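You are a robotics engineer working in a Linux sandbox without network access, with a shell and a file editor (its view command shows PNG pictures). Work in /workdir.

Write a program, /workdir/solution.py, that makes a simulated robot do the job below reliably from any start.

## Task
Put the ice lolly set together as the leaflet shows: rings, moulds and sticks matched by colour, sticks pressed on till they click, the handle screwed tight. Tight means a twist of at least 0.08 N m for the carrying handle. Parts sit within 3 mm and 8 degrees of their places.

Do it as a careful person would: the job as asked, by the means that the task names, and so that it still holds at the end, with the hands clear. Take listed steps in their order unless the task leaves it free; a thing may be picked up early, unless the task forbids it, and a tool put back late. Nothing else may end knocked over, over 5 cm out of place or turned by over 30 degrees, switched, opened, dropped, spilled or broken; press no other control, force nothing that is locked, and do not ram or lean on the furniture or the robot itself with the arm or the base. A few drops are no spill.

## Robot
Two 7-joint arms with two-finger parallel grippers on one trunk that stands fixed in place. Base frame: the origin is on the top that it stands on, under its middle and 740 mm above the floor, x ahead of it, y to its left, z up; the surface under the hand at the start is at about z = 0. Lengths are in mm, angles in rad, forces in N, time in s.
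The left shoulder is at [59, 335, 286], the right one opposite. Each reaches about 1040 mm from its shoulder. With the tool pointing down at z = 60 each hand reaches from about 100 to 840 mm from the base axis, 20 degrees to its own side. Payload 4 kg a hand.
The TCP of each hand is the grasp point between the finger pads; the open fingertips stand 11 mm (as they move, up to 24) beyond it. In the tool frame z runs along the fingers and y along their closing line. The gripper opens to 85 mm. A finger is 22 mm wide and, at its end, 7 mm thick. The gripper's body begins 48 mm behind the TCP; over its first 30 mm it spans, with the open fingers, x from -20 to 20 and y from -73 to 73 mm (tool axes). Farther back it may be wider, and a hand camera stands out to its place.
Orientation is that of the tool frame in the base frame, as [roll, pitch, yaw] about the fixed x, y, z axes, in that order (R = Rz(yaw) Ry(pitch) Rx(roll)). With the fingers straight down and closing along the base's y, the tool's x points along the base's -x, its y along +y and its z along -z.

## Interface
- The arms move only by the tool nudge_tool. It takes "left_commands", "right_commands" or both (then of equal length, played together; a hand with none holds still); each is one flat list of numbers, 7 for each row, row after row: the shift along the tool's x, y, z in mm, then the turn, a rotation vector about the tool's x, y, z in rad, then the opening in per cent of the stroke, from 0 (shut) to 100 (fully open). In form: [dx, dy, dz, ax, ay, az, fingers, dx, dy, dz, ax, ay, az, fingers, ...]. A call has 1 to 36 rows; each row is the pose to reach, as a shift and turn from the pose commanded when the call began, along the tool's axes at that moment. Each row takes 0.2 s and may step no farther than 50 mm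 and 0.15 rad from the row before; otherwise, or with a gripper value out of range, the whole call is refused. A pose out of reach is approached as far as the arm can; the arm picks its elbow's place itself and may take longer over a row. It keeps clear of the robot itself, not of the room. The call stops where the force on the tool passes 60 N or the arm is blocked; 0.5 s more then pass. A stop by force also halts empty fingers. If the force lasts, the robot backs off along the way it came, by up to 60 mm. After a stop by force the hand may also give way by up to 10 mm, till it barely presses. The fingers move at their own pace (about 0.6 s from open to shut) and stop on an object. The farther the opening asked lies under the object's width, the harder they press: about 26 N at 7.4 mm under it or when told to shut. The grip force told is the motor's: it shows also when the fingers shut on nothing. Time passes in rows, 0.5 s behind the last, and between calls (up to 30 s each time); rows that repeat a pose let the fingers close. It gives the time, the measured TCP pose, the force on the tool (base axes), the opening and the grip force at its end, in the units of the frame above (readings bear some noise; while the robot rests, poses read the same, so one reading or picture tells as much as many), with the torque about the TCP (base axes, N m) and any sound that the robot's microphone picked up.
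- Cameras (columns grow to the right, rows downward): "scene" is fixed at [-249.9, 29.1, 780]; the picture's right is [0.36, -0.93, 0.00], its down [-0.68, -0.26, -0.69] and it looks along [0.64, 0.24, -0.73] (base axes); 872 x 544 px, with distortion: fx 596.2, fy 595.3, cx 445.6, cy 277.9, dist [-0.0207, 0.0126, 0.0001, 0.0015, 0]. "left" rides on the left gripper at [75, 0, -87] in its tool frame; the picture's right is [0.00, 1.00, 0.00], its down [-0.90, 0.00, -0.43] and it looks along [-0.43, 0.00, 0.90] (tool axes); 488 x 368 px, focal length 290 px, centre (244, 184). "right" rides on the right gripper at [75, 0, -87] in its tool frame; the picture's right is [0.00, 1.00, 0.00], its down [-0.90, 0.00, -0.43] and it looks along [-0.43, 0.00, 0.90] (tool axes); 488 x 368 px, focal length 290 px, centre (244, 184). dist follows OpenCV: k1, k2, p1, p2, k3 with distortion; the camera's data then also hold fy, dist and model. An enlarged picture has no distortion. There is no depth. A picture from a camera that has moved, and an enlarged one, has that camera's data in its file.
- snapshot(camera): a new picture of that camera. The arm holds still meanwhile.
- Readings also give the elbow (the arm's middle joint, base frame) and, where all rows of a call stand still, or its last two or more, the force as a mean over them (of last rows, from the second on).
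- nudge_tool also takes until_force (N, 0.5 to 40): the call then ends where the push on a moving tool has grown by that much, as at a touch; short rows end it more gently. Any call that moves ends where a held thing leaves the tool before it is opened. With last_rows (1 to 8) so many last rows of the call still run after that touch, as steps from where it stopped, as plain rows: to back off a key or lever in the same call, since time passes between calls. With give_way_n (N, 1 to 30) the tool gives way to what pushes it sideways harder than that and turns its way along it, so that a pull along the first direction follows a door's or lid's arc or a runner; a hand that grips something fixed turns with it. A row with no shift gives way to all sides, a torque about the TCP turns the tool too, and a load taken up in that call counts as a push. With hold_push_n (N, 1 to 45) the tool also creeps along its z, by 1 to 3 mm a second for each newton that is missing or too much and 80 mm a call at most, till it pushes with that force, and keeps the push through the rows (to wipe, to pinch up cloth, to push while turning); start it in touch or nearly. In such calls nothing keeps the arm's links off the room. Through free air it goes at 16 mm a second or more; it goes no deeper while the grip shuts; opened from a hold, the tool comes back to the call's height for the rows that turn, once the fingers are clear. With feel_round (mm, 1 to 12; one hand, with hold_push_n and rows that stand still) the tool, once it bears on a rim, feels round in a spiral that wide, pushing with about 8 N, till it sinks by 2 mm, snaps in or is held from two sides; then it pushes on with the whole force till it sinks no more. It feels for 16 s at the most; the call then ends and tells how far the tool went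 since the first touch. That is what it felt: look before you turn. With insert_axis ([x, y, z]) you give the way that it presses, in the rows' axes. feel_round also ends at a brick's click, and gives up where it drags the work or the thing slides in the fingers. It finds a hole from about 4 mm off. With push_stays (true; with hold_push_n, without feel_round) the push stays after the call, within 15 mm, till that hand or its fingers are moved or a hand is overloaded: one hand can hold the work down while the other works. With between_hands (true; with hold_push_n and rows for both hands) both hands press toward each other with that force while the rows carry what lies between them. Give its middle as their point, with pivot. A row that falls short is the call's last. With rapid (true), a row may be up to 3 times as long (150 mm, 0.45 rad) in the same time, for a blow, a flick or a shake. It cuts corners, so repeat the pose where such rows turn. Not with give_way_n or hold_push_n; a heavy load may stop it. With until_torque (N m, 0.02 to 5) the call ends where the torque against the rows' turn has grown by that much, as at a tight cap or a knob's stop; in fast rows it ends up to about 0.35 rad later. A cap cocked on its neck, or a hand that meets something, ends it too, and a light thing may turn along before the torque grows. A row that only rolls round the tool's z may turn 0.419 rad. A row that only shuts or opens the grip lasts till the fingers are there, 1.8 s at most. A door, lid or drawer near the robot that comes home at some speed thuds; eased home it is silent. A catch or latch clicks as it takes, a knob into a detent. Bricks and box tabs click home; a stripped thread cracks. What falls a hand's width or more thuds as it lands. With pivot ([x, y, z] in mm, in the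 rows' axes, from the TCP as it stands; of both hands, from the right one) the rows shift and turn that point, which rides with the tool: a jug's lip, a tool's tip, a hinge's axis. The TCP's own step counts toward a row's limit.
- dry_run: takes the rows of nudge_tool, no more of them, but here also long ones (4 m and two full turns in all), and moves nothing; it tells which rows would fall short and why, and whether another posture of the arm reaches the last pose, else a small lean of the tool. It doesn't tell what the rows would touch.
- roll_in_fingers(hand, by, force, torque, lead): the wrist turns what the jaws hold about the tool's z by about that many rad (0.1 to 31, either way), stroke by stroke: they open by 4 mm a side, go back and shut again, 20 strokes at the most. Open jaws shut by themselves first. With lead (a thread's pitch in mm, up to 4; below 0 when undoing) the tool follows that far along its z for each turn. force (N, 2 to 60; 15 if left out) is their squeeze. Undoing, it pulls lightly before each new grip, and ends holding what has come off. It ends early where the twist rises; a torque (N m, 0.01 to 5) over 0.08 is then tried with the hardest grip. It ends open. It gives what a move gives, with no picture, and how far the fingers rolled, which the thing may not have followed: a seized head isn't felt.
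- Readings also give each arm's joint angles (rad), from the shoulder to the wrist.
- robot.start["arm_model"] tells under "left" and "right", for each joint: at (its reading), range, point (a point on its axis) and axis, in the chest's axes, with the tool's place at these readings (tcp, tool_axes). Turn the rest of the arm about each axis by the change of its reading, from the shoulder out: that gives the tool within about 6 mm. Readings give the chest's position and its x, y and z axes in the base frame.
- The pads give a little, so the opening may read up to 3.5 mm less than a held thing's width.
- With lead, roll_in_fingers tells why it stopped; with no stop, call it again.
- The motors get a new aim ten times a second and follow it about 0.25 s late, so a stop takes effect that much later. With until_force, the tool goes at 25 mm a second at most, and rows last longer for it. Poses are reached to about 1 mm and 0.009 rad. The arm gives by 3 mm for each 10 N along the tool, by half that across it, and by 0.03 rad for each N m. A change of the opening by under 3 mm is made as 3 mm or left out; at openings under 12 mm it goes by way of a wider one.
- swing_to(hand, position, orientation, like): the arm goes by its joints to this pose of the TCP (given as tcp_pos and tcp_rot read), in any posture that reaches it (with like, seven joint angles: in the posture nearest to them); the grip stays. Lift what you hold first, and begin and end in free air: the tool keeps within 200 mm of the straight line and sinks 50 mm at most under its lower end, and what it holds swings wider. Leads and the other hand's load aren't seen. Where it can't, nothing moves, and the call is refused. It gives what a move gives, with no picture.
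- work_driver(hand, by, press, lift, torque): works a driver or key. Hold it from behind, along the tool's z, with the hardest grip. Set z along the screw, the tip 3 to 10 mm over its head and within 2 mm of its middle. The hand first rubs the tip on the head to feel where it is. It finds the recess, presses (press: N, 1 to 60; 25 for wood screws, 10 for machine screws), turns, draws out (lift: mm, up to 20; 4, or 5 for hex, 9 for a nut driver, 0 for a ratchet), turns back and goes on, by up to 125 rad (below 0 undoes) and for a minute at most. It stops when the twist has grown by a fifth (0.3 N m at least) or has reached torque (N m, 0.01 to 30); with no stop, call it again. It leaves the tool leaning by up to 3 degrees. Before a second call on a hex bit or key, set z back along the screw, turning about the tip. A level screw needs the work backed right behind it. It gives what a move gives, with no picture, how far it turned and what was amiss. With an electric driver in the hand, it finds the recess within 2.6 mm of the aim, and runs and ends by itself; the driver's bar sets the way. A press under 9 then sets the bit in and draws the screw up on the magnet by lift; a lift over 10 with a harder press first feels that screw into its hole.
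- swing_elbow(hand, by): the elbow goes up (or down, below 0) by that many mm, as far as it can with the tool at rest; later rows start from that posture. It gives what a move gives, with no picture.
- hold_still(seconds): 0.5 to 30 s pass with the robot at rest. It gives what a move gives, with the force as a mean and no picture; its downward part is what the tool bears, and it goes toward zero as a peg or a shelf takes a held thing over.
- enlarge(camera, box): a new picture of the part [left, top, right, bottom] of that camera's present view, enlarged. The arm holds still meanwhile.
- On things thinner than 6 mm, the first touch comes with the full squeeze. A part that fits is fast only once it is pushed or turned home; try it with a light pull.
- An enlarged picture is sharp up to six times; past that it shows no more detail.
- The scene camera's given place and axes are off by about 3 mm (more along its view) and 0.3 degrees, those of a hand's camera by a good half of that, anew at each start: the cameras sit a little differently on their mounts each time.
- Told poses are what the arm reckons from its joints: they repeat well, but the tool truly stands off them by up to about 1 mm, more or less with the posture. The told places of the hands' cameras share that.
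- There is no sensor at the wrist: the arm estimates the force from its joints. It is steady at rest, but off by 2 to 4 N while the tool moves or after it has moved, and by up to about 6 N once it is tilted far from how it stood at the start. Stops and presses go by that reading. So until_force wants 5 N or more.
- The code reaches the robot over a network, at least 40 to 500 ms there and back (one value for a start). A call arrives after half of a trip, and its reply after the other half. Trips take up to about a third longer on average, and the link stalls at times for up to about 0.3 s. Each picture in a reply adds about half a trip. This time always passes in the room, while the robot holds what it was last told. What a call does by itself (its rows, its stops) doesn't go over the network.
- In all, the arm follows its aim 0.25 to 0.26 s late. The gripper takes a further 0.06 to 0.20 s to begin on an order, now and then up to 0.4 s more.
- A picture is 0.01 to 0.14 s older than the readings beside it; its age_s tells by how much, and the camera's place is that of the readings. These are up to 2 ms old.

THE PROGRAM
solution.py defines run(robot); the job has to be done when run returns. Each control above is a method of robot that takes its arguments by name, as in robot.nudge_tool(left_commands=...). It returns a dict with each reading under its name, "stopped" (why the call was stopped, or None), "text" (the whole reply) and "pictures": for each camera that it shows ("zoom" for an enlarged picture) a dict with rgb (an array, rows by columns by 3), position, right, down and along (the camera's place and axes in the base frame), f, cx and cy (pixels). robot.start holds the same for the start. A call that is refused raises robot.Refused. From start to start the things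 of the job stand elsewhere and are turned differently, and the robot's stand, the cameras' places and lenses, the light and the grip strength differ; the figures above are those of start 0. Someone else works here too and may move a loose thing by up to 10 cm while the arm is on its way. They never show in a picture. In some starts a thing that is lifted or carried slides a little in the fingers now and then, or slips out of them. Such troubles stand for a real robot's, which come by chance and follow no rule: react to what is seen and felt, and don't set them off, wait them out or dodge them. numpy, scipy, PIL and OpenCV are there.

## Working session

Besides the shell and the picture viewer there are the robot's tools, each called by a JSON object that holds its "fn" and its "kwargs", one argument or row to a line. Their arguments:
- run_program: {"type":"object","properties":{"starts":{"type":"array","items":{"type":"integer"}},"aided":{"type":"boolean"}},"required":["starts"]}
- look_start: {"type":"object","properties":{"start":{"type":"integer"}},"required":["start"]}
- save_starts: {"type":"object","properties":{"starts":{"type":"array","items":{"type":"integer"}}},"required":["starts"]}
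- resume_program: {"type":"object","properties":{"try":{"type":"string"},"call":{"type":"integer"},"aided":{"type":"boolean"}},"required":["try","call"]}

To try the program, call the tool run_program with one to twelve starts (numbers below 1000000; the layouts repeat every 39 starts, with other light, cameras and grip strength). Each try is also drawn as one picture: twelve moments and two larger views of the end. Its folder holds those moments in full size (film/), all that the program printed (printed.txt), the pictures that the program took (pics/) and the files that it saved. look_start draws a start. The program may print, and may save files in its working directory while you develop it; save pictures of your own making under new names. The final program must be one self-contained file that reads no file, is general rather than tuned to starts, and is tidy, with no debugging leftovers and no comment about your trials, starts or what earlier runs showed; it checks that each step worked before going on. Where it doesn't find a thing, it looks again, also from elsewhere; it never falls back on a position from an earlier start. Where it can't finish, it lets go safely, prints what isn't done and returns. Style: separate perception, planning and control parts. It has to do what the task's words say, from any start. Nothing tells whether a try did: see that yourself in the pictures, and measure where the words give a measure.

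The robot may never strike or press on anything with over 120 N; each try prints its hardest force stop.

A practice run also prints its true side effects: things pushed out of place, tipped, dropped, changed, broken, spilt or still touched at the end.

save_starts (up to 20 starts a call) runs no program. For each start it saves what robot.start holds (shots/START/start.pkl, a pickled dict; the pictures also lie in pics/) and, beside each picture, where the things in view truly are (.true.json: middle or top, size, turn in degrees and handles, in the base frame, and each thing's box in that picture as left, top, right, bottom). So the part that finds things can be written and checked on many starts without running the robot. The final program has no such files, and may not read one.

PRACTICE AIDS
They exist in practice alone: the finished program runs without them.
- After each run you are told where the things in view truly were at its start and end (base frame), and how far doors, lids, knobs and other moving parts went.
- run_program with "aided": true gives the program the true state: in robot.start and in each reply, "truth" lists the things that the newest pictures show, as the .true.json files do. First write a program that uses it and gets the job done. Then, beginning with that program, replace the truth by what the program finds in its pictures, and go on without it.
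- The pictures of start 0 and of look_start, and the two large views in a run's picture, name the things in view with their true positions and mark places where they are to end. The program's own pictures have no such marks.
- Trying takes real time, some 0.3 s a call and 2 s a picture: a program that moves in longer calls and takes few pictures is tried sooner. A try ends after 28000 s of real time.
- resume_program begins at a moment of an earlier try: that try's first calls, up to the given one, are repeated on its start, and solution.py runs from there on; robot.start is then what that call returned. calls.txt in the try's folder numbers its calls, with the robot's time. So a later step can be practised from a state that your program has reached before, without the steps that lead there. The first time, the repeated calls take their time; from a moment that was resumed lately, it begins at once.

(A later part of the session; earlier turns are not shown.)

```bash
cd /workdir && ls && wc -l src/* && grep -n "has_caught\|stand_hangs\|fit_stand\|PULL" src/* && cat dev/p_handle.py
```

```text
dev
pics
runs
sets
shots
solution.py
src
start0
v
   128 src/00_head.py
   335 src/10_shapes.py
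   214 src/20_view.py
   326 src/30_find.py
   178 src/35_scene.py
   104 src/40_kin.py
   108 src/50_route.py
   162 src/52_holds.py
   300 src/54_plan.py
   135 src/60_arm.py
   388 src/70_skills.py
   114 src/80_job.py
  2492 total
src/35_scene.py:88:    def fit_stand(self, views, lift=0.0):
src/35_scene.py:101:        stand = self.fit_stand(views)
src/35_scene.py:106:    def stand_hangs(self, view, lift):
src/35_scene.py:108:        standing, *hanging = (self.fit_stand([view], share * lift).support for share in (0, 0.5, 0.67, 0.83, 1))
src/70_skills.py:48:PULL = 30.0                       # a handle is lifted this far to see whether it holds the stand
src/70_skills.py:261:            if self.close_in(arm, seat) and (self.feel_for(arm, seat) or self.has_caught(arm)):
src/70_skills.py:313:    def has_caught(self, arm):
src/70_skills.py:317:        self.move(arm, arm.commanded.shifted(PULL * UP), 3)
src/70_skills.py:318:        caught = self.scene.stand_hangs(self.look_past_load(arm), PULL)
src/70_skills.py:320:            arm.glide(arm.commanded.shifted(-(PULL + 10) * UP), 1.5, until_force=ENTRIES["handle"].push)

np.set_printoptions(suppress=True,precision=2,linewidth=200)
def run(robot):
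    rig=Rig(robot); arm=rig.arms['right']; arm.opening=0.0
    call=rig.call
    def loud(c,**k):
        r=call(c,**k)
        if LOUD: print(' ',round(r['t'],1),r['right_tcp_pos'],r['right_tcp_rot'],r['right_contact_force'],r['right_moment'],r['right_grip_width'],[l[:200] for l in r['text'].split('\n') if not l.startswith(('left','right','chest','truth','t:','stopped in'))])
        return r
    rig.call=loud
    def truth():
        r=robot.snapshot(camera='right')
        T={t['name']:t for t in r['truth']}
        if 'lolly stand' not in T: T={t['name']:t for t in robot.snapshot(camera='scene')['truth']}
        print('   sunk %.1f truth'%(z0-arm.pose.pos[2]),[(t['centre'],t.get('tilt'),t.get('yaw')) for t in (T['carrying handle'],T['lolly stand'])])
        return T
    global LOUD
    y=arm.pose.rot[:,1]; z0=arm.pose.pos[2]; p=arm.commanded; LOUD=False
    arm.glide(p.shifted(5*UP),3)
    for off in ((-2,1.5,0),(0,3,0),(3,0,0),(-3,0,0),(0,-4,0)):
        print('OFF',off); c=-6*y+off
        arm.glide(p.shifted(5*UP+c),3)
        arm.glide(p.shifted(c-(12.5+0.75*7)*UP),1.5,until_force=7); print('   touch %.1f'%(z0-arm.pose.pos[2]))
        if z0-arm.pose.pos[2]<5.5:
            LOUD=True; arm.feel_round(7); LOUD=False
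        truth()
        arm.glide(arm.commanded.shifted(20*UP),3); T=truth()
        if T['lolly stand']['centre'][2]>25: break
```

```bash
cd /workdir && cat src/70_skills*
```

```text
# ======================================================================================
# Control: the skills
# ======================================================================================

class Trouble(Exception):
    """A step didn't go as planned."""


class Surprise(Trouble):
    """The things aren't where they were thought to be."""


class Misfit(Trouble):
    """A part can't go into its seat as it is held."""


class Change(Trouble):
    """Something has shifted a little: it is known where to, but the step has to be planned anew."""


class Entry(NamedTuple):
    """How a part goes into its seat; the heights are those of its foot above its final place."""
    rim: float                    # here it meets the opening
    sinking: tuple                # from there it sinks at least and at most so far if it has found it
    rest: float                   # here it stops by itself
    push: float


# A stick that gets no farther than the rim has its blade in the mould all the same; it is pressed home afterwards.
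ENTRIES = {"mould": Entry(26, (7, 34), 0, 9),
           "stick": Entry(4, (-8, 12), 0, 22),
           "handle": Entry(14, (5.5, 12.5), 5, 7)}
# Where the hands look at the table from: x, y and the direction of the look in degrees.
LOOKOUTS = {
    "left": [(300, 480, -30), (380, 620, -70), (570, 560, -130), (420, 440, -140), (340, 270, -175), (590, 330, 160),
             (520, 330, 80), (330, 330, 60)],
    "right": [(270, 130, -10), (240, -60, 10), (260, -150, -60), (380, -90, -130), (340, 60, -180), (390, -60, 110),
              (230, 60, 110)],
}
FAR_LOOKOUTS = {"left": [(300, 520, 170), (420, 720, 20), (560, 600, 45), (680, 450, 10)],
                "right": [(180, 170, -150), (160, -180, 150)]}
LOOKOUT_HEIGHT = 380.0
GUARD = 12.0                      # a push that ends a move which isn't meant to touch anything
MOST_SLIDES = 2                   # a part that has slid more often, or far, is set down and taken anew
CLEARANCE = 18.0                  # a part is lined up this high over the opening of its seat
PULL = 30.0                       # a handle is lifted this far to see whether it holds the stand
PRESS, SCREW_PUSH = 32.0, 12.0
GIVE = 0.75                       # mm that an arm gives at most for each N that it pushes with
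YIELDING = 0.15                   # mm that a turning hand gives way for each N from the side
TIGHT = 0.15                      # the twist asked for, with a margin
MOST_TURNING = 40.0


def tool_for(arm, goal):
    """The tool's pose, turned as little as may be, at which the part in the fingers is placed like the goal."""
    tool = arm.pose
    rot = rotation_onto(tool.rot @ arm.held.axis, goal.axis) @ tool.rot
    return Pose(goal.pose.pos - rot @ arm.held.pose.pos, rot)


class Skills:
    """What the robot can do to the scene; each skill checks its outcome and keeps the scene up to date."""

    def __init__(self, rig, scene, planner):
        self.rig, self.scene, self.planner = rig, scene, planner
        self.eyes = {hand: Eye() for hand in HANDS}
        self.pressed = set()      # the seats whose stick has been pressed without a click

    # ---------------------------------------------------------------- moving and looking

    def travel(self, arm, tool, joints, to_seat=False):
        """Takes a hand through free air to a pose, in about the posture given; to a seat only with a good hold."""
        joints = joints if (exact := arm.kinematics.solve(tool, joints)) is None else exact
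        for stride in (0.9, 0.6, 0.4, 0.3, 0.2):
            route = self.planner.route(arm.hand, joints, arm.balls())
            if route is None:
                raise Trouble("no clear way for the arm")
            stops = [q for a, b in zip(route, route[1:])
                     for q in np.linspace(a, b, int(np.abs(b - a)[:6].max() / stride) + 2)[1:]]
            for q in stops:
                if to_seat:
                    self.check_hold(arm)
                stopped = arm.swing(tool if q is stops[-1] else arm.kinematics.forward(q), q)
                self.check_grip(arm)
                if stopped and not stopped.startswith("refused"):
                    raise Surprise(f"the arm was stopped: {stopped}")
                if stopped or not arm.kinematics.alike(arm.joints, q):
                    break
            else:
                return
        raise Trouble("the arm can't take the way planned")

    def park(self, arm):
        parked = PARKED[arm.hand]
        if not arm.kinematics.alike(arm.joints, parked):
            self.travel(arm, arm.kinematics.forward(parked), parked)

    def begin_with(self, hand):
        self.park(self.rig.arms[other_hand(hand)])
        return self.rig.arms[hand]

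    def move(self, arm, goal, step=20.0, **options):
        """A straight move that is meant to touch nothing."""
        stopped = arm.glide(goal, step, **options)
        self.check_grip(arm)
        if stopped:
            raise Surprise(f"the hand was stopped: {stopped}")

    @contextmanager
    def way_back(self, arm, way):
        """If what is done within goes wrong, the hand comes out along this way, as far as where it began."""
        start = arm.commanded.pos
        try:
            yield
        except Trouble:
            arm.glide(arm.commanded.shifted(way * (way @ (start - arm.commanded.pos))), 15)
            raise

    def look(self, arm):
        picture = self.rig.robot.snapshot(camera=arm.hand)["pictures"][arm.hand]
        return View(picture, self.eyes[arm.hand], arm.pose, arm.width)

    def look_past_load(self, arm):
        """A picture of the scene, after the place of any part in the fingers has been checked in it."""
        view = self.look(arm)
        if arm.held:
            before, arm.held = arm.held, check_held(arm.held, view, arm.pose, self.scene.solids())
            slid = arm.held.offset_from(before)
            arm.slides += (slid > 5) + MOST_SLIDES * (slid > 35)
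            view.open *= view.beside(arm.held.carried(arm.pose).solids, margin=1.5)
        return view

    def survey(self, again):
        """Looks the table over; if again, to its far ends and from places that stray a little from the usual."""
        views = []
        for hand in HANDS:
            arm, mine, lookouts = self.begin_with(hand), [], LOOKOUTS[hand] + again * FAR_LOOKOUTS[hand]
            for x, y, direction in lookouts + again * self.planner.rng.uniform(-25, 25, (len(lookouts), 3)):
                height = LOOKOUT_HEIGHT + (50 if arm.held else 0)
                tool = Pose(np.array([x, y, height]), pointing_down(np.radians(direction + 180)))
                if (joints := self.planner.posture(hand, tool)) is not None:
                    self.travel(arm, tool, joints)
                    mine.append(self.look_past_load(arm))
            if self.eyes[hand].wood is None:
                self.eyes[hand].balance(mine)
            views += mine
        held = [arm.held.carried(arm.pose) for arm in self.rig.arms.values() if arm.held]
        return self.scene.take_in(views, list(self.eyes.values()), held, wide=again)

    # ---------------------------------------------------------------- taking and letting go

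    def check_grip(self, arm):
        if arm.held and arm.width < 4:
            name, arm.held = arm.held.name, None
            raise Surprise(f"the {name} slipped out of the fingers")

    def grasp(self, access):
        """Shuts the fingers on a part, looking at it on the way there; returns the arm and the part as seen."""
        arm, part, views = self.begin_with(access.hand), access.part, []
        arm.set_fingers(access.opening)
        self.travel(arm, access.tool.backed(STANDOFF), access.backed)
        with self.way_back(arm, -access.tool.rot[:, 2]):
            for distance in (45, 0):
                views.append(self.look(arm))
                part = self.scene.check_part(part, views)
                if part is None:
                    raise self.missed(access.part, "isn't where it was")
                if part.offset_from(access.part) > 9:
                    raise Change(f"the {part.name} lies differently")
                goal = arm.aim_for(access.tool_at(part).backed(distance))
                if not arm.can_glide(goal):
                    raise Trouble(f"the hand can't get to the {part.name}")
                self.move(arm, goal, until_force=GUARD)
            arm.set_fingers(0)
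            if not access.hold.fits(arm.width):
                arm.set_fingers(access.opening)
                raise self.missed(part, "isn't between the fingers")
        return arm, part

    def missed(self, part, how):
        """The surprise that a part isn't there; it won't be believed in so readily again."""
        self.scene.ghosts.append(part)
        return Surprise(f"the {part.name} {how}")

    def take(self, access):
        arm, part = self.grasp(access)
        self.scene.parts.remove(part)
        arm.held, arm.first_width, arm.slides = part.carried(arm.pose.inverse()), arm.width, 0
        lifted = arm.commanded.shifted(STANDOFF * access.way)
        if arm.glide(arm.commanded.shifted(STANDOFF / 2 * access.way), 5, until_force=20) and arm.width > 4:
            self.let_go(arm, access.opening, arm.held.carried(arm.pose))
            raise Surprise(f"the {part.name} doesn't come away")
        arm.glide(lifted, 20)
        self.check_grip(arm)
        self.look_past_load(arm)

    def shove(self, shove):
        """Pushes a part away with the shut fingers; where it ends has to be seen afterwards."""
        arm = self.begin_with(shove.hand)
        arm.set_fingers(0)
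        self.travel(arm, shove.tool.backed(STANDOFF), shove.backed)
        part = self.scene.check_part(shove.part, [self.look(arm)])
        if part is None or part.offset_from(shove.part) > 9:
            raise self.missed(shove.part, "isn't where it was")
        with self.way_back(arm, -shove.tool.rot[:, 2]):
            self.move(arm, arm.aim_for(shove.tool.shifted(part.middle - shove.part.middle)), until_force=GUARD)
        arm.glide(arm.commanded.shifted(shove.by), 4, until_force=8)
        self.move(arm, arm.commanded.shifted(-5 * unit(shove.by)))
        self.move(arm, arm.commanded.backed(STANDOFF), 15)

    def let_go(self, arm, opening, part=None):
        """Opens the fingers and draws the hand back; part is what it held, as it is left."""
        arm.held = None
        if part:
            self.scene.add(part)
        arm.set_fingers(opening)
        self.move(arm, arm.commanded.backed(STANDOFF), 15)

    def put(self, transfer):
        """Puts the part in the fingers where a transfer has it end."""
        access = transfer.put
        arm = self.begin_with(access.hand)
        self.travel(arm, access.tool.shifted(STANDOFF * access.way), access.lifted, to_seat=bool(transfer.seat))
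        with self.way_back(arm, access.way):
            part = self.insert(arm, transfer.seat) if transfer.seat else self.set_down(arm, access.part)
        self.let_go(arm, access.opening, part)
        found = self.scene.check_part(part, [self.look(arm)])
        if found is None or (transfer.seat and found.offset_from(part) > 8):
            raise self.missed(part, "isn't where it was put")

    def check_load(self, arm):
        """As look_past_load, for a step that has been planned for the part as it sat in the fingers."""
        before, view = arm.slides, self.look_past_load(arm)
        if before < arm.slides <= 2 * MOST_SLIDES:
            raise Change(f"the {arm.held.name} has slid in the fingers")
        return view

    def check_hold(self, arm):
        """A part that sits at the fingers' very edge, or in a way that can't be told, isn't taken over the stand."""
        unclear = arm.held.support < (0.6 if arm.slides and abs(arm.held.axis[2]) < 0.95 else GLIMPSED)
        if unclear or arm.slides > MOST_SLIDES or arm.width < arm.first_width - 1.3:
            raise Misfit(f"the {arm.held.name} is held badly")

    def set_down(self, arm, rest):
        """Lowers the part in the fingers till it touches the table; returns it as it is left."""
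        self.check_load(arm)
        tool = arm.aim_for(tool_for(arm, rest))
        if not arm.glide(tool.shifted(25 * UP), until_force=GUARD):
            arm.glide(tool.shifted(-7 * UP), 1.0, until_force=5)
        self.check_grip(arm)
        return rest

    # ---------------------------------------------------------------- seating

    def insert(self, arm, seat):
        """Lowers the part in the fingers into its seat, and returns it as it is left there."""
        hover = arm.commanded.pos
        for _ in range(2):
            if self.close_in(arm, seat) and (self.feel_for(arm, seat) or self.has_caught(arm)):
                part = self.scene.seated(seat)
                return part.placed(part.pose.shifted(ENTRIES[seat.kind].rest * UP))
            self.move(arm, arm.commanded.shifted((hover - arm.commanded.pos) * UP))
        raise Misfit(f"the {arm.held.name} doesn't go into its place")

    def close_in(self, arm, seat):
        """Brings the part held just over its seat, with a look before and after; tells whether it got there."""
        views = [self.check_load(arm)]
        self.check_hold(arm)
        self.check_stand(views)
        tool = arm.aim_for(tool_for(arm, self.scene.seated(seat)))
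        if arm.glide(tool.shifted((ENTRIES[seat.kind].rim + CLEARANCE) * UP), until_force=GUARD):
            self.check_grip(arm)
            return False
        self.check_stand([*views, self.check_load(arm)])
        return True

    def check_stand(self, views):
        before = self.scene.stand
        if not self.scene.check_stand(views):
            raise Surprise("the stand isn't where it was")
        if self.scene.stand.offset_from(before) > 12:
            raise Change("the stand has moved")

    def feel_for(self, arm, seat):
        """Pushes the part down at its seat, and feels round for the opening if need be; tells whether it went in."""
        entry, goal = ENTRIES[seat.kind], self.scene.seated(seat)
        tool, rim, (least, most) = arm.aim_for(tool_for(arm, goal)), entry.rim, entry.sinking

        def height():
            self.check_grip(arm)
            return (arm.held.carried(arm.pose).pose.pos - goal.pose.pos)[2]

        def touch_down(beside, above):
            """Comes down beside the aim from this far above the rim; tells whether the part bears on something."""
            self.move(arm, arm.commanded.shifted((tool.pos + (rim + above) * UP - arm.commanded.pos) * UP), 3)
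            self.move(arm, tool.shifted(beside + (rim + above) * UP), 3)
            return arm.glide(tool.shifted(beside + (rim - most - GIVE * entry.push) * UP), 1.5, until_force=entry.push)

        self.rig.sounds.clear()
        if seat.kind == "handle":             # it sinks so little that the stud's top is felt first, off the middle
            if not touch_down(6 * tool.rot[:, 1], CLEARANCE) or abs(height() - rim) > 10:
                return False
            rim = height()
        touched = touch_down(0 * X, 5 if seat.kind == "handle" else CLEARANCE)
        if touched and -10 < rim - height() < least:
            arm.feel_round(entry.push)
        if seat.kind == "stick" and self.rig.heard_a_click():
            self.scene.fastened.add(seat)
        return seat in self.scene.fastened or (least < rim - height() < most and bool(touched))

    def has_caught(self, arm):
        """Tries by a light pull whether the handle has caught on the thread; if the stand comes along, it goes back."""
        if arm.held.kind != "handle":
            return False
        self.move(arm, arm.commanded.shifted(PULL * UP), 3)
        caught = self.scene.stand_hangs(self.look_past_load(arm), PULL)
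        if caught:
            arm.glide(arm.commanded.shifted(-(PULL + 10) * UP), 1.5, until_force=ENTRIES["handle"].push)
        return caught

    def press(self, access, seat):
        """Takes a stick that stands in its mould from the top, and presses it home.

        One that stays silent at the second try as well has clicked before."""
        arm, _ = self.grasp(access)
        self.rig.sounds.clear()
        arm.glide(arm.commanded.shifted(-(6 + GIVE * PRESS) * UP), 1.5, until_force=PRESS)
        self.let_go(arm, access.opening)
        if not self.rig.heard_a_click() and seat not in self.pressed:
            self.pressed.add(seat)
            raise Trouble(f"the {access.part.name} didn't click")
        self.scene.fastened.add(seat)

    def screw(self, access, seat):
        """Turns the handle down stroke by stroke till it is tight."""
        arm, handle = self.grasp(access)
        arm.set_fingers(access.opening)
        back, forth = self.planner.free_roll(arm.hand, arm.balls(), handle)
        slack = []                # readings of the twist with no load on the wrist
        for _ in range(8):
            arm.roll(back / 8)
            slack.append(arm.twist)
        start, turned = arm.pose, 0.0
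        while turned < MOST_TURNING and seat not in self.scene.fastened:
            arm.set_fingers(0)
            if not access.hold.fits(arm.width):
                break
            if self.stroke(arm, forth - back, slack):
                self.scene.fastened.add(seat)
                print(f"The handle is tight at a twist of {arm.twist - np.median(slack):.2f} N m.")
            arm.set_fingers(access.opening)
            turned += max(arm.rolled_from(start), 0.5)
            arm.roll(-arm.rolled_from(start))
            arm.glide(arm.aim_for(start.shifted(-min(THREAD_PITCH * turned / (2 * np.pi), 5) * UP)))
        self.let_go(arm, access.opening)
        if seat not in self.scene.fastened:
            raise Surprise("the handle didn't get tight")

    def stroke(self, arm, angle, slack):
        """Turns the handle by steps, short ones where it stiffens; tells whether it is tight.

        The readings scatter, so what they show beyond the twist wanted is summed up till there is no doubt."""
        start, excess = arm.pose, 0.0
        for _ in range(30):
            twist = self.bear_and_turn(arm, 0.08 if excess else 0.4)
            excess = max(excess + twist - np.median(slack) - TIGHT, 0.0)
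            if not excess:
                slack.append(twist)
            sliding_off = arm.pose.pos[2] < start.pos[2] - 6
            if excess > 0.4 or sliding_off or arm.rolled_from(start) > angle - (0 if excess else 0.3):
                break
        return excess > 0.4

    def bear_and_turn(self, arm, angle):
        """Turns the hand, bearing down so that the stand stays put and yielding sideways; returns the twist left."""
        aside = YIELDING * arm.read("contact_force") @ arm.pose.rot[:, :2]
        arm.play(np.outer([0.5, 1, 1, 1], [*aside, 0, 0, 0, angle]), hold_push_n=SCREW_PUSH, push_stays=True)
        return arm.twist

    # ---------------------------------------------------------------- ending

    def put_down_here(self, arm):
        """Lowers the part in the fingers straight down till it touches something, and lets it go."""
        lowest = arm.held.carried(arm.pose).skin()[:, 2].min()
        arm.glide(arm.commanded.shifted(-(lowest + 3) * UP), 3, until_force=5)
        self.let_go(arm, arm.width + 15)
```

```bash
cd /workdir && cat src/35_scene.py src/80_job.py src/60_arm.py
```

```text
# ======================================================================================
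# Perception: the scene as far as it is known
# ======================================================================================

TALLEST = 280.0                   # nothing on the table reaches higher


class Seat(NamedTuple):
    """A place on the stand: for a mould or a stick at one of the rings, or for the handle."""
    kind: str
    index: int = 0

    @property
    def colour(self):
        return "pale" if self.kind == "handle" else RING_COLOURS[self.index]


SEATS = [*(Seat(kind, ring) for kind in ("mould", "stick") for ring in range(6)), Seat("handle")]


class Scene:
    """The fixtures, the parts that are in no hand, and the surroundings."""

    def __init__(self, columns):
        self.robot = [*MAST, *columns]
        self.fixtures, self.parts = {}, []
        self.fastened = set()     # the seats whose stick has clicked, or whose handle is tight
        self.ghosts = []          # the parts that weren't there when a hand came for them
        self.surroundings = [replace(TABLE, pose=TABLE.pose.shifted(TALLEST * UP))]       # till it has been seen
        self.bare = np.zeros((0, 3))

    @property
    def stand(self):
        return self.fixtures["stand"]

    def solids(self, *without):
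        things = [thing for thing in (*self.fixtures.values(), *self.parts) if thing not in without]
        return [*self.surroundings, *self.robot, *solids_of(things)]

    def seated(self, seat):
        """The part as it is to stand in a seat."""
        return Thing(seat.kind, seat.colour, axial_pose(sockets(seat.kind, self.stand)[seat.index]))

    def seat_of(self, part):
        if holder_of(part, [self.stand]):
            seat = Seat(part.kind, int(norm(sockets(part.kind, self.stand) - part.pose.pos).argmin()))
            return seat if seat.colour == part.colour else None
        return None

    def occupants(self):
        return {seat: part for part in self.parts if (seat := self.seat_of(part))}

    def loose(self):
        return [part for part in self.parts if not self.seat_of(part)]

    def settled(self, part, instead_of):
        return settled(part, self.fixtures.values(), self.solids(instead_of))

    def add(self, part):
        self.parts.append(part)
        self.ghosts = [ghost for ghost in self.ghosts if norm(ghost.middle - part.middle) > 30]

    def revise(self, old, new):
        self.parts[self.parts.index(old)] = new

    def move_stand(self, stand):
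        """Takes the stand, with all that it carries, to be as newly found."""
        change = stand.pose @ self.stand.pose.inverse()
        for part in self.occupants().values():
            self.revise(part, part.carried(change))
        self.fixtures["stand"] = replace(stand, load=())

    def check_part(self, part, views):
        """Fits a part to close pictures and returns it as they have it, or None if they don't show it."""
        if seat := self.seat_of(part):
            return self.occupants()[seat] if self.check_stand(views) and self.shows(seat, views) else None
        spread = CLOSE_UP_STANDING if part.axis[2] > 0.99 else CLOSE_UP_LYING
        found, = fit([part], views, self.solids(part), reaches=(9, 6, 4, 2), spread=spread)
        newest, = fit([found], views[-1:], self.solids(part), reaches=(2.5,), spread=IN_ITS_SEAT)
        if found.support < SEEN or newest.support < GLIMPSED:
            return None
        found = self.settled(found, part)
        self.revise(part, found)
        return found

    def fit_stand(self, views, lift=0.0):
        """The stand with its load as close pictures have it, if it is this high over the table."""
        occupants, into_stand = self.occupants(), self.stand.pose.inverse()
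        load = tuple(self.seated(seat).carried(into_stand) for seat in occupants if seat.kind != "handle")
        around = self.solids(self.stand, *(part for part in occupants.values() if part.kind != "handle"))
        guess = replace(self.stand, pose=self.stand.pose.shifted(lift * UP), load=load)
        return fit([guess], views, around, reaches=(8, 5, 3, 2), spread=CLOSE_UP_FIXTURE)[0]

    def check_stand(self, views):
        """Fits the stand to close pictures that show enough of it; tells whether it may be there."""
        ring_tops = sockets("mould", self.stand) + RING.length * UP
        if np.any([view.covers(ring_tops) for view in views], 0).sum() < 3:
            return True
        stand = self.fit_stand(views)
        if stand.support > SEEN:
            self.move_stand(stand)
        return stand.support > SEEN

    def stand_hangs(self, view, lift):
        """Whether a close picture has the stand off the table, after a hand has risen by lift."""
        standing, *hanging = (self.fit_stand([view], share * lift).support for share in (0, 0.5, 0.67, 0.83, 1))
        return max(hanging) > max(standing, GLIMPSED)

    def shows(self, seat, views, ghosts=()):
        """Whether the pictures bear out the part in a seat; a stick vouches for the mould that it hides."""
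        occupants, above = self.occupants(), Seat("stick", seat.index)
        if seat.kind == "mould" and above in occupants and self.shows(above, views, ghosts):
            return True
        found, = fit([occupants[seat]], views, self.solids(occupants[seat]), reaches=(4, 2.5), spread=IN_ITS_SEAT)
        return found.support > GLIMPSED + doubt(found, ghosts)

    def take_in(self, views, eyes, held, wide):
        """Finds all but the parts held anew in pictures of the whole table; tells whether they show the fixtures."""
        found = find_fixtures(views, eyes)
        if "stand" in found and "stand" in self.fixtures:
            stand = found.pop("stand")
            if stand.pose.rot[:, 0] @ self.stand.pose.rot[:, 0] < 0:       # it looks the same from opposite sides
                stand = stand.placed(Pose(stand.pose.pos, stand.pose.rot @ turn(UP, np.pi)))
            self.move_stand(stand)
        self.fixtures.update(found)
        if len(self.fixtures) < len(FIXTURES):
            return False
        fixtures = list(self.fixtures.values())
        volume = Volume(views, fixtures, wide)
        riders = [part for seat, part in self.occupants().items() if self.shows(seat, views, self.ghosts)]
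        parts = find_parts(views, volume, fixtures, [TABLE, *self.robot], [*riders, *held], self.loose(), self.ghosts)
        things = fit([*fixtures, *parts], views, [*self.robot, *solids_of(riders)], reaches=(3, 2), eyes=eyes)
        self.fixtures, self.parts = dict(zip(self.fixtures, things)), [*riders, *things[len(fixtures):]]
        self.surroundings = [TABLE, find_wall(volume, self.fixtures["leaflet"]),
                             *find_clutter(volume, [*self.robot, *solids_of(things)])]
        self.parts = [self.settled(brought_down(part, views, fixtures, self.solids(part)), part) for part in self.parts]
        for seat in self.occupants():
            if seat.kind == "stick":              # it stands on a mould, which it may hide
                mould = self.seated(Seat("mould", seat.index))
                self.parts = [mould, *(part for part in self.parts if part.kind != "mould" or not rivals(part, mould))]
        self.fastened &= set(self.occupants())
        self.bare = find_bare_table(volume)
        return True


def check_held(held, view, tool, around):
    """The part in the fingers, in the tool frame, as a picture taken at this tool pose has it.

    One picture leaves much open, so the part is taken to sit as before unless another place explains clearly more."""
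    def fitted(change, reaches, spread):
        return fit([held.carried(tool @ change)], [view], around, reaches, spread, tool.rot)[0]

    kept = fitted(ORIGIN, (4, 2.5, 1.5), IN_THE_FINGERS)
    if kept.support > 0.92:
        return kept.carried(tool.inverse())
    depth, pixel = norm(kept.middle - view.camera.pos), norm(tool.pos - view.camera.pos) / view.focal
    telling = view.open * view.beside([solid for solid in around if isinstance(solid, Turned) and (
        solid.tint == held.colour or norm(solid.bounds[0] - view.camera.pos) < depth + 20)], 1)
    evidence = (2 * ramp(view.tints[..., TINTS.index(held.colour)], 0.1, 0.5) - 1) * telling
    trust = 0.02 if held.colour == "pale" else 0.3                # in its tint; white in shade looks like wood

    def merit(part):
        """The outline borne out and the area of the right tint covered, less a toll for having moved."""
        area = (evidence * (1 - view.beside(part.solids))).sum() * pixel ** 2
        toll = 0 if part is kept else 26 + part.offset_from(kept)
        return 100 * part.support + trust * area - (0.15 + 2 * trust) * toll

    down, grip = unit(tool.rot[2] * (-1, 0, -1)), np.array([0, 0, 12.0])
    for pivots in (np.arange(-2, 3) / 4, np.outer(np.arange(3, 9), (1, -1)).ravel() / 4):
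        changes = [Pose(grip - spin @ grip + slide, spin) for spin in turn(Y, pivots)
                   for slide in (0 * X, 9 * down, 18 * down, 9 * spin @ held.axis, -9 * spin @ held.axis)]
        tried = [fitted(change, (8, 5, 3, 1.5), SLID_IN_THE_FINGERS) for change in changes]
        moved = [part for part in tried if part.support > SEEN]
        if moved or kept.support > GLIMPSED:
            break
    return max([kept, *moved], key=merit).carried(tool.inverse())


# ======================================================================================
# The job
# ======================================================================================

class Job:
    """Works out the next step from the state of the scene, does it, and looks again after any trouble."""

    MOST_STEPS, MOST_SURVEYS = 120, 20
    PATIENCE = 4                  # so many dead ends are looked into before a step is left unfinished

    def __init__(self, robot):
        self.rig = Rig(robot)
        self.scene = Scene([arm.kinematics.column for arm in self.rig.arms.values()])
        self.planner = Planner(self.scene, self.rig.arms)
        self.skills = Skills(self.rig, self.scene, self.planner)
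        self.transfer = None      # the one under way
        self.surveys, self.dead_ends = 0, 0
        self.doubtful = True      # whether the table has to be looked over before anything else
        self.giving_up = False    # whether it has to be once the part in the fingers is set down

    def missing(self):
        """What remains to be done, in words."""
        if len(self.scene.fixtures) < len(FIXTURES):
            return [f"the {kind} wasn't found" for kind in FIXTURES if kind not in self.scene.fixtures]
        occupants = self.scene.occupants()
        done = [seat for seat in occupants if seat.kind == "mould" or seat in self.scene.fastened]
        return [f"a {self.scene.seated(seat).name} is " + ("not fastened" if seat in occupants else "not in its place")
                for seat in SEATS if seat not in done]

    def survey(self):
        self.surveys, self.giving_up = self.surveys + 1, False
        self.doubtful = not self.skills.survey(again=self.surveys > 1)

    @contextmanager
    def trying(self, access):
        """If what is done by this access goes wrong, another is preferred from then on."""
        try:
            yield
        except Trouble as trouble:
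            if not isinstance(trouble, Change):
                self.planner.shun(access)
            raise

    def step(self):
        """Does one step; tells whether there was any to do."""
        if self.rig.held:
            onward = self.planner.onward(self.transfer, self.rig.held)
            if onward is None:
                raise Surprise("no place for the part in the fingers")
            self.transfer = onward
            with self.trying(onward.put):
                self.skills.put(onward)
            self.doubtful, self.giving_up = self.giving_up, False
            return True
        for seat, part in self.scene.occupants().items():
            if seat.kind != "mould" and seat not in self.scene.fastened and (access := self.planner.from_the_top(part)):
                with self.trying(access):
                    (self.skills.press if seat.kind == "stick" else self.skills.screw)(access, seat)
                return True
        self.transfer = self.planner.next_transfer(skipping=self.dead_ends > self.PATIENCE)
        if self.transfer:
            with self.trying(self.transfer.take):
                self.skills.take(self.transfer.take)
        return self.transfer is not None

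    def loosen(self):
        """At a dead end, a part that can't be taken is pushed out into the open, and the table is looked over."""
        self.dead_ends += 1
        self.doubtful = True
        if shove := self.planner.next_shove():
            with self.trying(shove):
                self.skills.shove(shove)

    def react_to(self, trouble):
        """A part in the fingers is set down before the table is looked over, unless that is what has gone wrong."""
        print(f"Trouble: {trouble}")
        if isinstance(trouble, (Misfit, Surprise)):
            if self.rig.held and not self.giving_up:
                self.transfer, self.giving_up = replace(self.transfer, put=None, seat=None), True
            else:
                self.doubtful = True

    def work(self):
        for arm in self.rig.arms.values():
            arm.glide(arm.pose.shifted((LOOKOUT_HEIGHT + 10 - arm.pose.pos[2]) * UP))
        for _ in range(self.MOST_STEPS):
            try:
                if self.doubtful:
                    if self.surveys == self.MOST_SURVEYS:
                        return
                    self.survey()
                elif not self.step():
                    if not self.missing() or self.dead_ends > 2 * self.PATIENCE:
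                        return
                    self.loosen()
            except Trouble as trouble:
                self.react_to(trouble)

    def finish(self):
        """Leaves both hands empty and clear of the work."""
        for arm in self.rig.arms.values():
            with suppress(Trouble):
                if arm.held:
                    self.skills.put_down_here(arm)
                self.skills.park(arm)


def run(robot):
    job = Job(robot)
    job.work()
    job.finish()
    print("Not done: " + "; ".join(job.missing()) if job.missing() else "The set is put together.")


# ======================================================================================
# Control: the arms
# ======================================================================================

class Arm:
    """One arm's controls and newest readings. It keeps count of the pose last commanded."""

    def __init__(self, rig, hand):
        self.rig, self.hand = rig, hand
        self.kinematics = Kinematics(rig.robot.start["arm_model"][hand], rig.chest)
        self.commanded = self.pose
        self.opening = min(self.width, STROKE)
        self.held = None          # the part in the fingers, in the tool frame
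        self.first_width = 0.0    # the opening at which they took it
        self.slides = 0           # how often it has slid in them since

    def read(self, name):
        return np.array(self.rig.readings[f"{self.hand}_{name}"], float)

    @property
    def pose(self):
        return Pose(self.read("tcp_pos"), Rotation.from_euler("xyz", self.read("tcp_rot")).as_matrix())

    @property
    def joints(self):
        return self.read("joint angles")

    @property
    def width(self):
        return float(self.read("grip_width"))

    @property
    def twist(self):
        """The torque against a turn about the tool's z."""
        return -float(self.read("moment") @ self.pose.rot[:, 2])

    def rolled_from(self, start):
        """How far the tool has turned about its z since this pose, up to three quarters of a turn."""
        return wrap(to_rotvec(start.rot.T @ self.pose.rot)[2] - np.pi / 2) + np.pi / 2

    def balls(self):
        """The spheres that fill the hand and what it holds, in the tool frame."""
        centres, radii = gripper_balls(round(min(self.width, STROKE)))
        skin = self.held.skin() if self.held else np.zeros((0, 3))
        return np.vstack([centres, skin]), np.concatenate([radii, np.full(len(skin), 2.0)])

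    def aim_for(self, goal):
        """The pose to command, in free air, for the tool to come to a goal as truly as it stands off now."""
        return goal @ self.pose.inverse() @ self.commanded

    def rows_to(self, goal, step, spin_step=0.14):
        """Rows (shift and turn) for a straight move from the commanded pose."""
        change = self.commanded.inverse() @ goal
        spin = to_rotvec(change.rot)
        count = int(max(norm(change.pos) / step, norm(spin) / spin_step)) + 1
        return np.arange(1, count + 1)[:, None] / count * np.concatenate([change.pos, spin])

    def commands(self, rows):
        fingers = np.full((len(rows), 1), 100 * self.opening / STROKE)
        return {f"{self.hand}_commands": np.hstack([rows, fingers]).round(5).ravel().tolist()}

    def play(self, rows, **options):
        """Runs rows in one call; returns why the call stopped early, or None."""
        start = self.commanded
        stopped = self.rig.call("nudge_tool", **self.commands(rows), **options)["stopped"]
        self.commanded = start @ Pose(rows[-1, :3], from_rotvec(rows[-1, 3:]))
        way = unit(self.commanded.pos - start.pos)
        if stopped and "on the row's line" in stopped:
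            rot = self.pose.rot if norm(rows[-1, 3:]) > 0.01 else start.rot
            self.commanded = Pose(start.pos + way * (way @ (self.pose.pos - start.pos)), rot)
        elif stopped or "hold_push_n" in options:
            self.commanded = self.pose
        return stopped

    def glide(self, goal, step=40.0, **options):
        """Straight to a pose, step mm in each fifth of a second; returns why it stopped early, or None."""
        while True:
            rows = self.rows_to(goal, step)
            stopped = self.play(rows[:36], **options)
            if stopped or len(rows) <= 36:
                return stopped

    def can_glide(self, goal):
        reply = self.rig.robot.dry_run(**self.commands(self.rows_to(goal, 40.0)[:36]))
        return "fall short" not in reply["text"]

    def feel_round(self, push):
        """Bears down on what the held part touches, and feels round in a spiral till it sinks in."""
        self.play(np.zeros((3, 6)), hold_push_n=push, feel_round=7, insert_axis=(-UP @ self.commanded.rot).tolist())

    def roll(self, by):
        """Turns the tool about its own z."""
        count = int(abs(by) / 0.4) + 1
        return self.play(np.outer(np.arange(1, count + 1) / count, [0, 0, 0, 0, 0, by]))

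    def swing(self, goal, joints):
        """By the joints to a pose, in the posture given; returns why it stopped early, or None."""
        orientation = Rotation.from_matrix(goal.rot).as_euler("xyz")
        try:
            stopped = self.rig.call("swing_to", hand=self.hand, position=goal.pos.tolist(),
                                    orientation=orientation.tolist(), like=joints.tolist())["stopped"]
        except self.rig.robot.Refused as refusal:
            return f"refused: {refusal}"
        self.commanded = self.pose if stopped else goal
        return stopped

    def set_fingers(self, width):
        self.opening = float(np.clip(width, 0, STROKE))
        self.play(np.zeros((1, 6)))


class Rig:
    """The robot as a whole: its two arms and the newest readings."""

    def __init__(self, robot):
        self.robot, self.readings, self.sounds = robot, dict(robot.start), []
        self.chest = Pose(np.array(robot.start["chest position"]), np.array(robot.start["chest axes"]).T)
        self.arms = {hand: Arm(self, hand) for hand in HANDS}

    @property
    def held(self):
        """The part that one of the hands holds, or None."""
        return next(filter(None, (arm.held for arm in self.arms.values())), None)

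    def call(self, control, **arguments):
        reply = getattr(self.robot, control)(**arguments)
        self.readings.update(reply)
        if reply.get("heard"):
            self.sounds.append(str(reply["heard"]))
        return reply

    def heard_a_click(self):
        return any("snap" in sound or "click" in sound for sound in self.sounds)
```

```bash
cd /workdir && cat src/00_head.py; cat dev/build.py; cat dev/t58.py; ls runs | tail -30
```

```text
"""Puts the ice lolly set together: moulds into the rings, sticks onto the moulds, handle onto the stud.

The file runs from the bottom layer up: geometry, shapes, perception, planning, control, the job.
Lengths are in mm, angles in rad, forces in N, torques in N m; places are in the robot's base frame.
"""
import itertools
from contextlib import contextmanager, suppress
from dataclasses import dataclass, replace
from functools import cache, cached_property
from typing import NamedTuple

import cv2
import numpy as np
from scipy import ndimage
from scipy.sparse.csgraph import dijkstra
from scipy.spatial.transform import Rotation

HANDS = ("left", "right")
COLOURS = ("blue", "green", "red")
X, Y, UP = np.eye(3)


# ======================================================================================
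# Geometry
# ======================================================================================

def norm(v):
    return np.linalg.norm(v, axis=-1)


def unit(v):
    v = np.asarray(v, float)
    return v / np.maximum(norm(v), 1e-9)[..., None]


def wrap(angle):
    return (angle + np.pi) % (2 * np.pi) - np.pi


def ramp(value, zero, one):
    return np.clip((value - zero) / (one - zero), 0, 1)


def heading(angle):
    """Level unit vector(s) at this angle from the base's x."""
    return np.stack([np.cos(angle), np.sin(angle), np.zeros_like(angle, dtype=float)], -1)


def turn(axis, angle):
    """Rotation matrices about one unit axis, for one angle or an array of them."""
    k = np.array([[0, -axis[2], axis[1]], [axis[2], 0, -axis[0]], [-axis[1], axis[0], 0]], float)
    angle = np.asarray(angle, float)[..., None, None]
    return np.eye(3) + np.sin(angle) * k + (1 - np.cos(angle)) * (k @ k)


def from_rotvec(v):
    return Rotation.from_rotvec(v).as_matrix()


def to_rotvec(rot):
    return Rotation.from_matrix(rot).as_rotvec()


def angle_between(a, b):
    return float(np.arccos(np.clip(unit(a) @ unit(b), -1, 1)))


def rotation_onto(a, b):
    """The smallest rotation that takes direction a to direction b."""
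    return from_rotvec(unit(np.cross(a, b)) * angle_between(a, b))


def frame_about(axis):
    """Frame(s) whose z is this axis and whose y is level."""
    side = unit(np.cross(UP, axis) + 1e-6 * Y)
    return np.stack([np.cross(side, axis), side, axis], -1)


def pointing_down(yaw):
    """Tool axes with the fingers straight down and the camera's side towards this yaw."""
    return np.column_stack([heading(yaw), np.cross(-UP, heading(yaw)), -UP])


@dataclass
class Pose:
    """A place and axes; both may carry a leading batch dimension."""
    pos: np.ndarray
    rot: np.ndarray

    def __getitem__(self, index):
        return Pose(self.pos[index], self.rot[index])

    def __matmul__(self, other):
        return Pose(self.pos + (self.rot @ other.pos[..., None])[..., 0], self.rot @ other.rot)

    def inverse(self):
        back = np.swapaxes(self.rot, -1, -2)
        return Pose(-(back @ self.pos[..., None])[..., 0], back)

    def apply(self, points):
        """Points (K, 3) given in these axes, in the outer frame: (..., K, 3)."""
        return points @ np.swapaxes(self.rot, -1, -2) + self.pos[..., None, :]

    def local(self, points):
        """Points of the outer frame in these axes."""
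        return (points - self.pos) @ self.rot

    def local_columns(self, points):
        """As local, but quicker for many points (3, N) of single precision."""
        return np.float32(self.rot.T) @ (points - np.float32(self.pos)[:, None])

    def shifted(self, by):
        return Pose(self.pos + by, self.rot)

    def backed(self, by):
        """Drawn back along its own z."""
        return Pose(self.pos - by * self.rot[..., 2], self.rot)


ORIGIN = Pose(np.zeros(3), np.eye(3))


def flat_pose(x, y, yaw):
    return Pose(np.stack([x, y, np.zeros_like(x, dtype=float)], -1), turn(UP, yaw))


def axial_pose(foot, axis=UP):
    return Pose(np.asarray(foot, float), frame_about(unit(axis)))
import glob,sys
src=''.join(open(f).read() for f in sorted(glob.glob('/workdir/src/*.py')))
open('/workdir/dev/base.py','w').write(src)
if len(sys.argv)>1:
    open('/workdir/solution.py','w').write(src+''.join('\n'+open(f).read() for f in sys.argv[1:] if f!='-'))
"""stand_hangs on recorded pictures with the handle held low over the stand"""
import sys; sys.path.insert(0,'/workdir/dev')
from surv import *
import glob,os
for d in sys.argv[1:]:
    run=os.path.basename(d); C=rp.load(run); SS=surveys(C); eyes={h:Eye() for h in HANDS}; views(C,SS[0],eyes)
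    last=None; st=None; cand=[]
    for n in range(1,len(C)):
        name,kw,r=C[n]
        if isinstance(r,str): continue
        if name=='snapshot':
            T={t['name']:t for t in r.get('truth') or []}
            st=T.get('lolly stand',st); hd=T.get('carrying handle')
            if hd and st and 112<hd['centre'][2]<140 and norm(np.subtract(hd['centre'],st['centre'])[:2])<12: cand.append((n,kw['camera'],last,st,hd))
        elif name!='dry_run': last=r
    for n,h,last,st,hd in cand[:1]:
        t=tool(last,h); v=View(rp.pic(C,n),eyes[h],t,last[h+'_grip_width'])
        v.open*=v.beside(Thing('handle','pale',axial_pose(np.array(hd['centre'])-66*UP)).solids,margin=1.5)
        out=[]
        for drop in (0,22,30):
            sc=new_scene(); sc.surroundings=[]
            sc.fixtures['stand']=Thing('stand','pale',flat_pose(st['centre'][0]+2.,st['centre'][1]-2.,np.radians(st['yaw']+2)).shifted(-drop*UP))
            sc.parts=[sc.seated(s) for s in SEATS[:-1]]
            out.append([round(sc.fit_stand([v],s*30).support,2) for s in (0,0.5,0.67,0.83,1)])
        print(run[4:],'cam down %.0f'%np.degrees(np.arcsin(-v.camera.rot[2,2])),*[f'{o[0]:.2f}/{max(o[1:]):.2f}' for o in out],flush=True)
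031_start98
031_start99
032_start103
032_start104
032_start105
032_start107
032_start109
032_start110
032_start111
032_start112
033_start116
033_start1200
033_start2305
033_start3417
033_start4521
033_start5630
033_start6748
033_start7859
034_start6748
035_start8000
035_start8222
035_start8333
035_start8666
035_start8777
035_start9012
035_start9456
035_start9567
036_start8666
037_start8666
038_start8666
```

```bash
cd /workdir && sed -n 1,214p src/20_view.py | head -130; tail -20 runs/038_start8666/printed.txt | cut -c1-260
```

```text
# ======================================================================================
# Perception: pictures
# ======================================================================================

TINTS = (*COLOURS, "pale")


def chroma(rgb):
    """Two measures that shade hardly changes: red against green, and how bluish a pixel is.

    Wood, card and white plastic differ in the second alone."""
    red, green, blue = cv2.split(np.log(cv2.GaussianBlur(rgb, (0, 0), 0.7) + 6))
    return red - green + 0.47 * (blue - green), blue - green


class Eye:
    """What is learnt about a hand's camera: how it sees the table's wood, and how it sits on its mount."""

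    def __init__(self):
        self.wood = None
        self.mount = ORIGIN

    def balance(self, views):
        measures = np.array([chroma(view.rgb[:len(view.rgb) * 3 // 5]) for view in views])
        self.wood = float(np.median(measures[:, 0])), float(np.percentile(measures[:, 1], 35))


class View:
    """One picture of a hand's camera."""

    def __init__(self, picture, eye, tool, width):
        self.eye, self.rgb = eye, picture["rgb"].astype(np.float32)
        axes = np.column_stack([picture[name] for name in ("right", "down", "along")])
        self.told = Pose(np.array(picture["position"], float), Rotation.from_matrix(axes).as_matrix())
        self.focal, self.centre = picture["f"], np.array([picture["cx"], picture["cy"]]) - 0.5
        self.open = self.beside_fingers(tool, width)

    @property
    def camera(self):
        return self.told @ self.eye.mount

    def project(self, points):
        local = self.camera.local(points)
        return self.centre + self.focal * local[..., :2] / np.maximum(local[..., 2:], 1)

    def beside_fingers(self, tool, width):
        """The pixels that the hand's own fingers don't hide."""
        mask = np.ones(self.rgb.shape[:2], np.float32)
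        corners = np.array(list(itertools.product((-1, 1), repeat=3)))
        for balls in finger_balls(width):
            points = (balls[:, None, :3] + (balls[:, None, 3:] + 0.7) * corners).reshape(-1, 3)
            for side in (1, -1):
                self.blank(mask, tool.apply(points * (1, side, 1)))
        return mask

    def blank(self, mask, points):
        """Sets the mask to 0 where the hull of these points is."""
        if len(points):
            cv2.fillConvexPoly(mask, cv2.convexHull(np.clip(self.project(points), -2e4, 2e4).astype(np.int32)), 0)

    def beside(self, solids, margin=0.0):
        """The pixels that these turned solids don't cover."""
        mask, circle = np.ones_like(self.open), heading(np.arange(24) * np.pi / 12)
        for solid in solids:
            rings = [solid.pose.apply((radius + margin) * circle + height * UP)
                     for height, radius in solid.profile.corners]
            for points in map(np.vstack, zip(rings, rings[1:])):
                self.blank(mask, points[self.camera.local(points)[:, 2] > 20])
        return mask

    @cached_property
    def tints(self):
        """How much each pixel has of each tint. Pale runs from the table's wood, at 0, to white, at 1."""
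        ruddy, bluish = (measure - wood for measure, wood in zip(chroma(self.rgb), self.eye.wood))
        light = np.log(cv2.GaussianBlur(self.rgb[..., 1], (0, 0), 0.7) + 6)
        dark = np.clip(np.median(light[:len(light) * 3 // 5]) - light, 0, 0.8)
        blue = ramp(bluish + 0.3 * dark, 0.44, 0.66) * ramp(ruddy, 0.2, 0.1)      # its flanks mirror the wood
        green = ramp(ruddy, -0.08, -0.32) * ramp(bluish, 0.55, 0.35)
        red = ramp(ruddy, 0.08, 0.3)
        pale = np.clip(bluish / 0.4, -0.2, 1) * np.maximum(1 - blue - green - red, 0)
        return np.dstack([blue, green, red, pale]).astype(np.float32)

    def sample(self, image, points):
        """The image's values at points (N, K, 3); 0 outside it."""
        return cv2.remap(image, self.project(points).astype(np.float32), None, cv2.INTER_LINEAR)

    def covers(self, points):
        return self.sample(self.open, points[None])[0] > 0.99


# ======================================================================================
# Perception: fitting shapes to the edges in pictures
# ======================================================================================

@dataclass
class Edges:
    """Points on a thing's outline, and how far along their normals one picture has the edge."""
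    points: np.ndarray
    normals: np.ndarray
    offsets: np.ndarray
    contrasts: np.ndarray
    pixel: float                  # a pixel's size at the thing


def open_outline(solid, view, others):
    """The part of a solid's outline that is in the picture, isn't hidden and has another tint behind it."""
    eye = view.camera.pos
    points, normals = solid.outline(eye)
    keep = view.covers(points) if len(points) else np.zeros(0, bool)
    points, normals = points[keep], normals[keep]
    starts, sights = (points + 0.9 * normals)[:, None], unit(points - eye)[:, None]
    before = starts - sights * np.geomspace(3, 240, 40)[:, None]
    keep = gaps([other for other in others if other is not solid], before, far=1).min(-1, initial=1) > 0.3
    if isinstance(solid, Turned):
        alike = [other for other in others if other is not solid and other.tint == solid.tint != "pale"]
        through = starts + sights * np.sinh(np.linspace(-2, 2, 51))[:, None] * 25
        keep &= gaps([solid], through, far=1).min(-1, initial=1) > 0.3
        keep &= gaps(alike, starts + sights * np.arange(-6, 250, 6)[:, None], far=3).min(-1, initial=3) > 1.5
    return points[keep], normals[keep]


def plain_contrast(view, probes, normals, pixel):
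    """The steps in brightness, of either sign, that run along an outline; in shade, pale things show by these alone."""
    along = np.cross(normals, unit(probes[:, 0] - view.camera.pos))[:, None] * 2 * pixel
    light = [np.log(view.sample(view.rgb, probes + side * along) + 10) for side in (-1, 1)]
    first, second = (shade[:, 2:-6] - shade[:, 6:-2] for shade in light)
    return 0.4 * ramp(norm(first + second) - norm(first - second), 0.08, 0.32)

OFF (-2, 1.5, 0)
   touch 0.0
  1306.2 [388.7, 304.5, 160.9] [-3.139, 1.059, -1.447] [0.1, 1.5, 3.6] [-0.7, -0.03, -0.16] 31.6 ['the right tool went since the first touch: [1.8, -3.0, -9.0]']
   sunk 9.0 truth [([387.0, 320.0, 101.0], 0, -7.0), ([387.0, 320.0, 22.0], 0, -134.0)]
   sunk -11.4 truth [([387.0, 320.0, 122.0], 0, -7.0), ([386.0, 320.0, 22.0], 0, -134.0)]
OFF (0, 3, 0)
   touch 0.1
  1319.9 [388.7, 305.5, 160.6] [-3.136, 1.075, -1.444] [0.5, 2.3, 2.4] [-0.37, 0.01, -0.24] 31.6 ['the right tool went since the first touch: [-0.5, -3.8, -9.3]']
   sunk 9.3 truth [([387.0, 322.0, 101.0], 0, -6.0), ([387.0, 322.0, 22.0], 0, -132.0)]
   sunk -10.8 truth [([387.0, 321.0, 121.0], 0, -6.0), ([387.0, 321.0, 42.0], 0, -133.0)]
```

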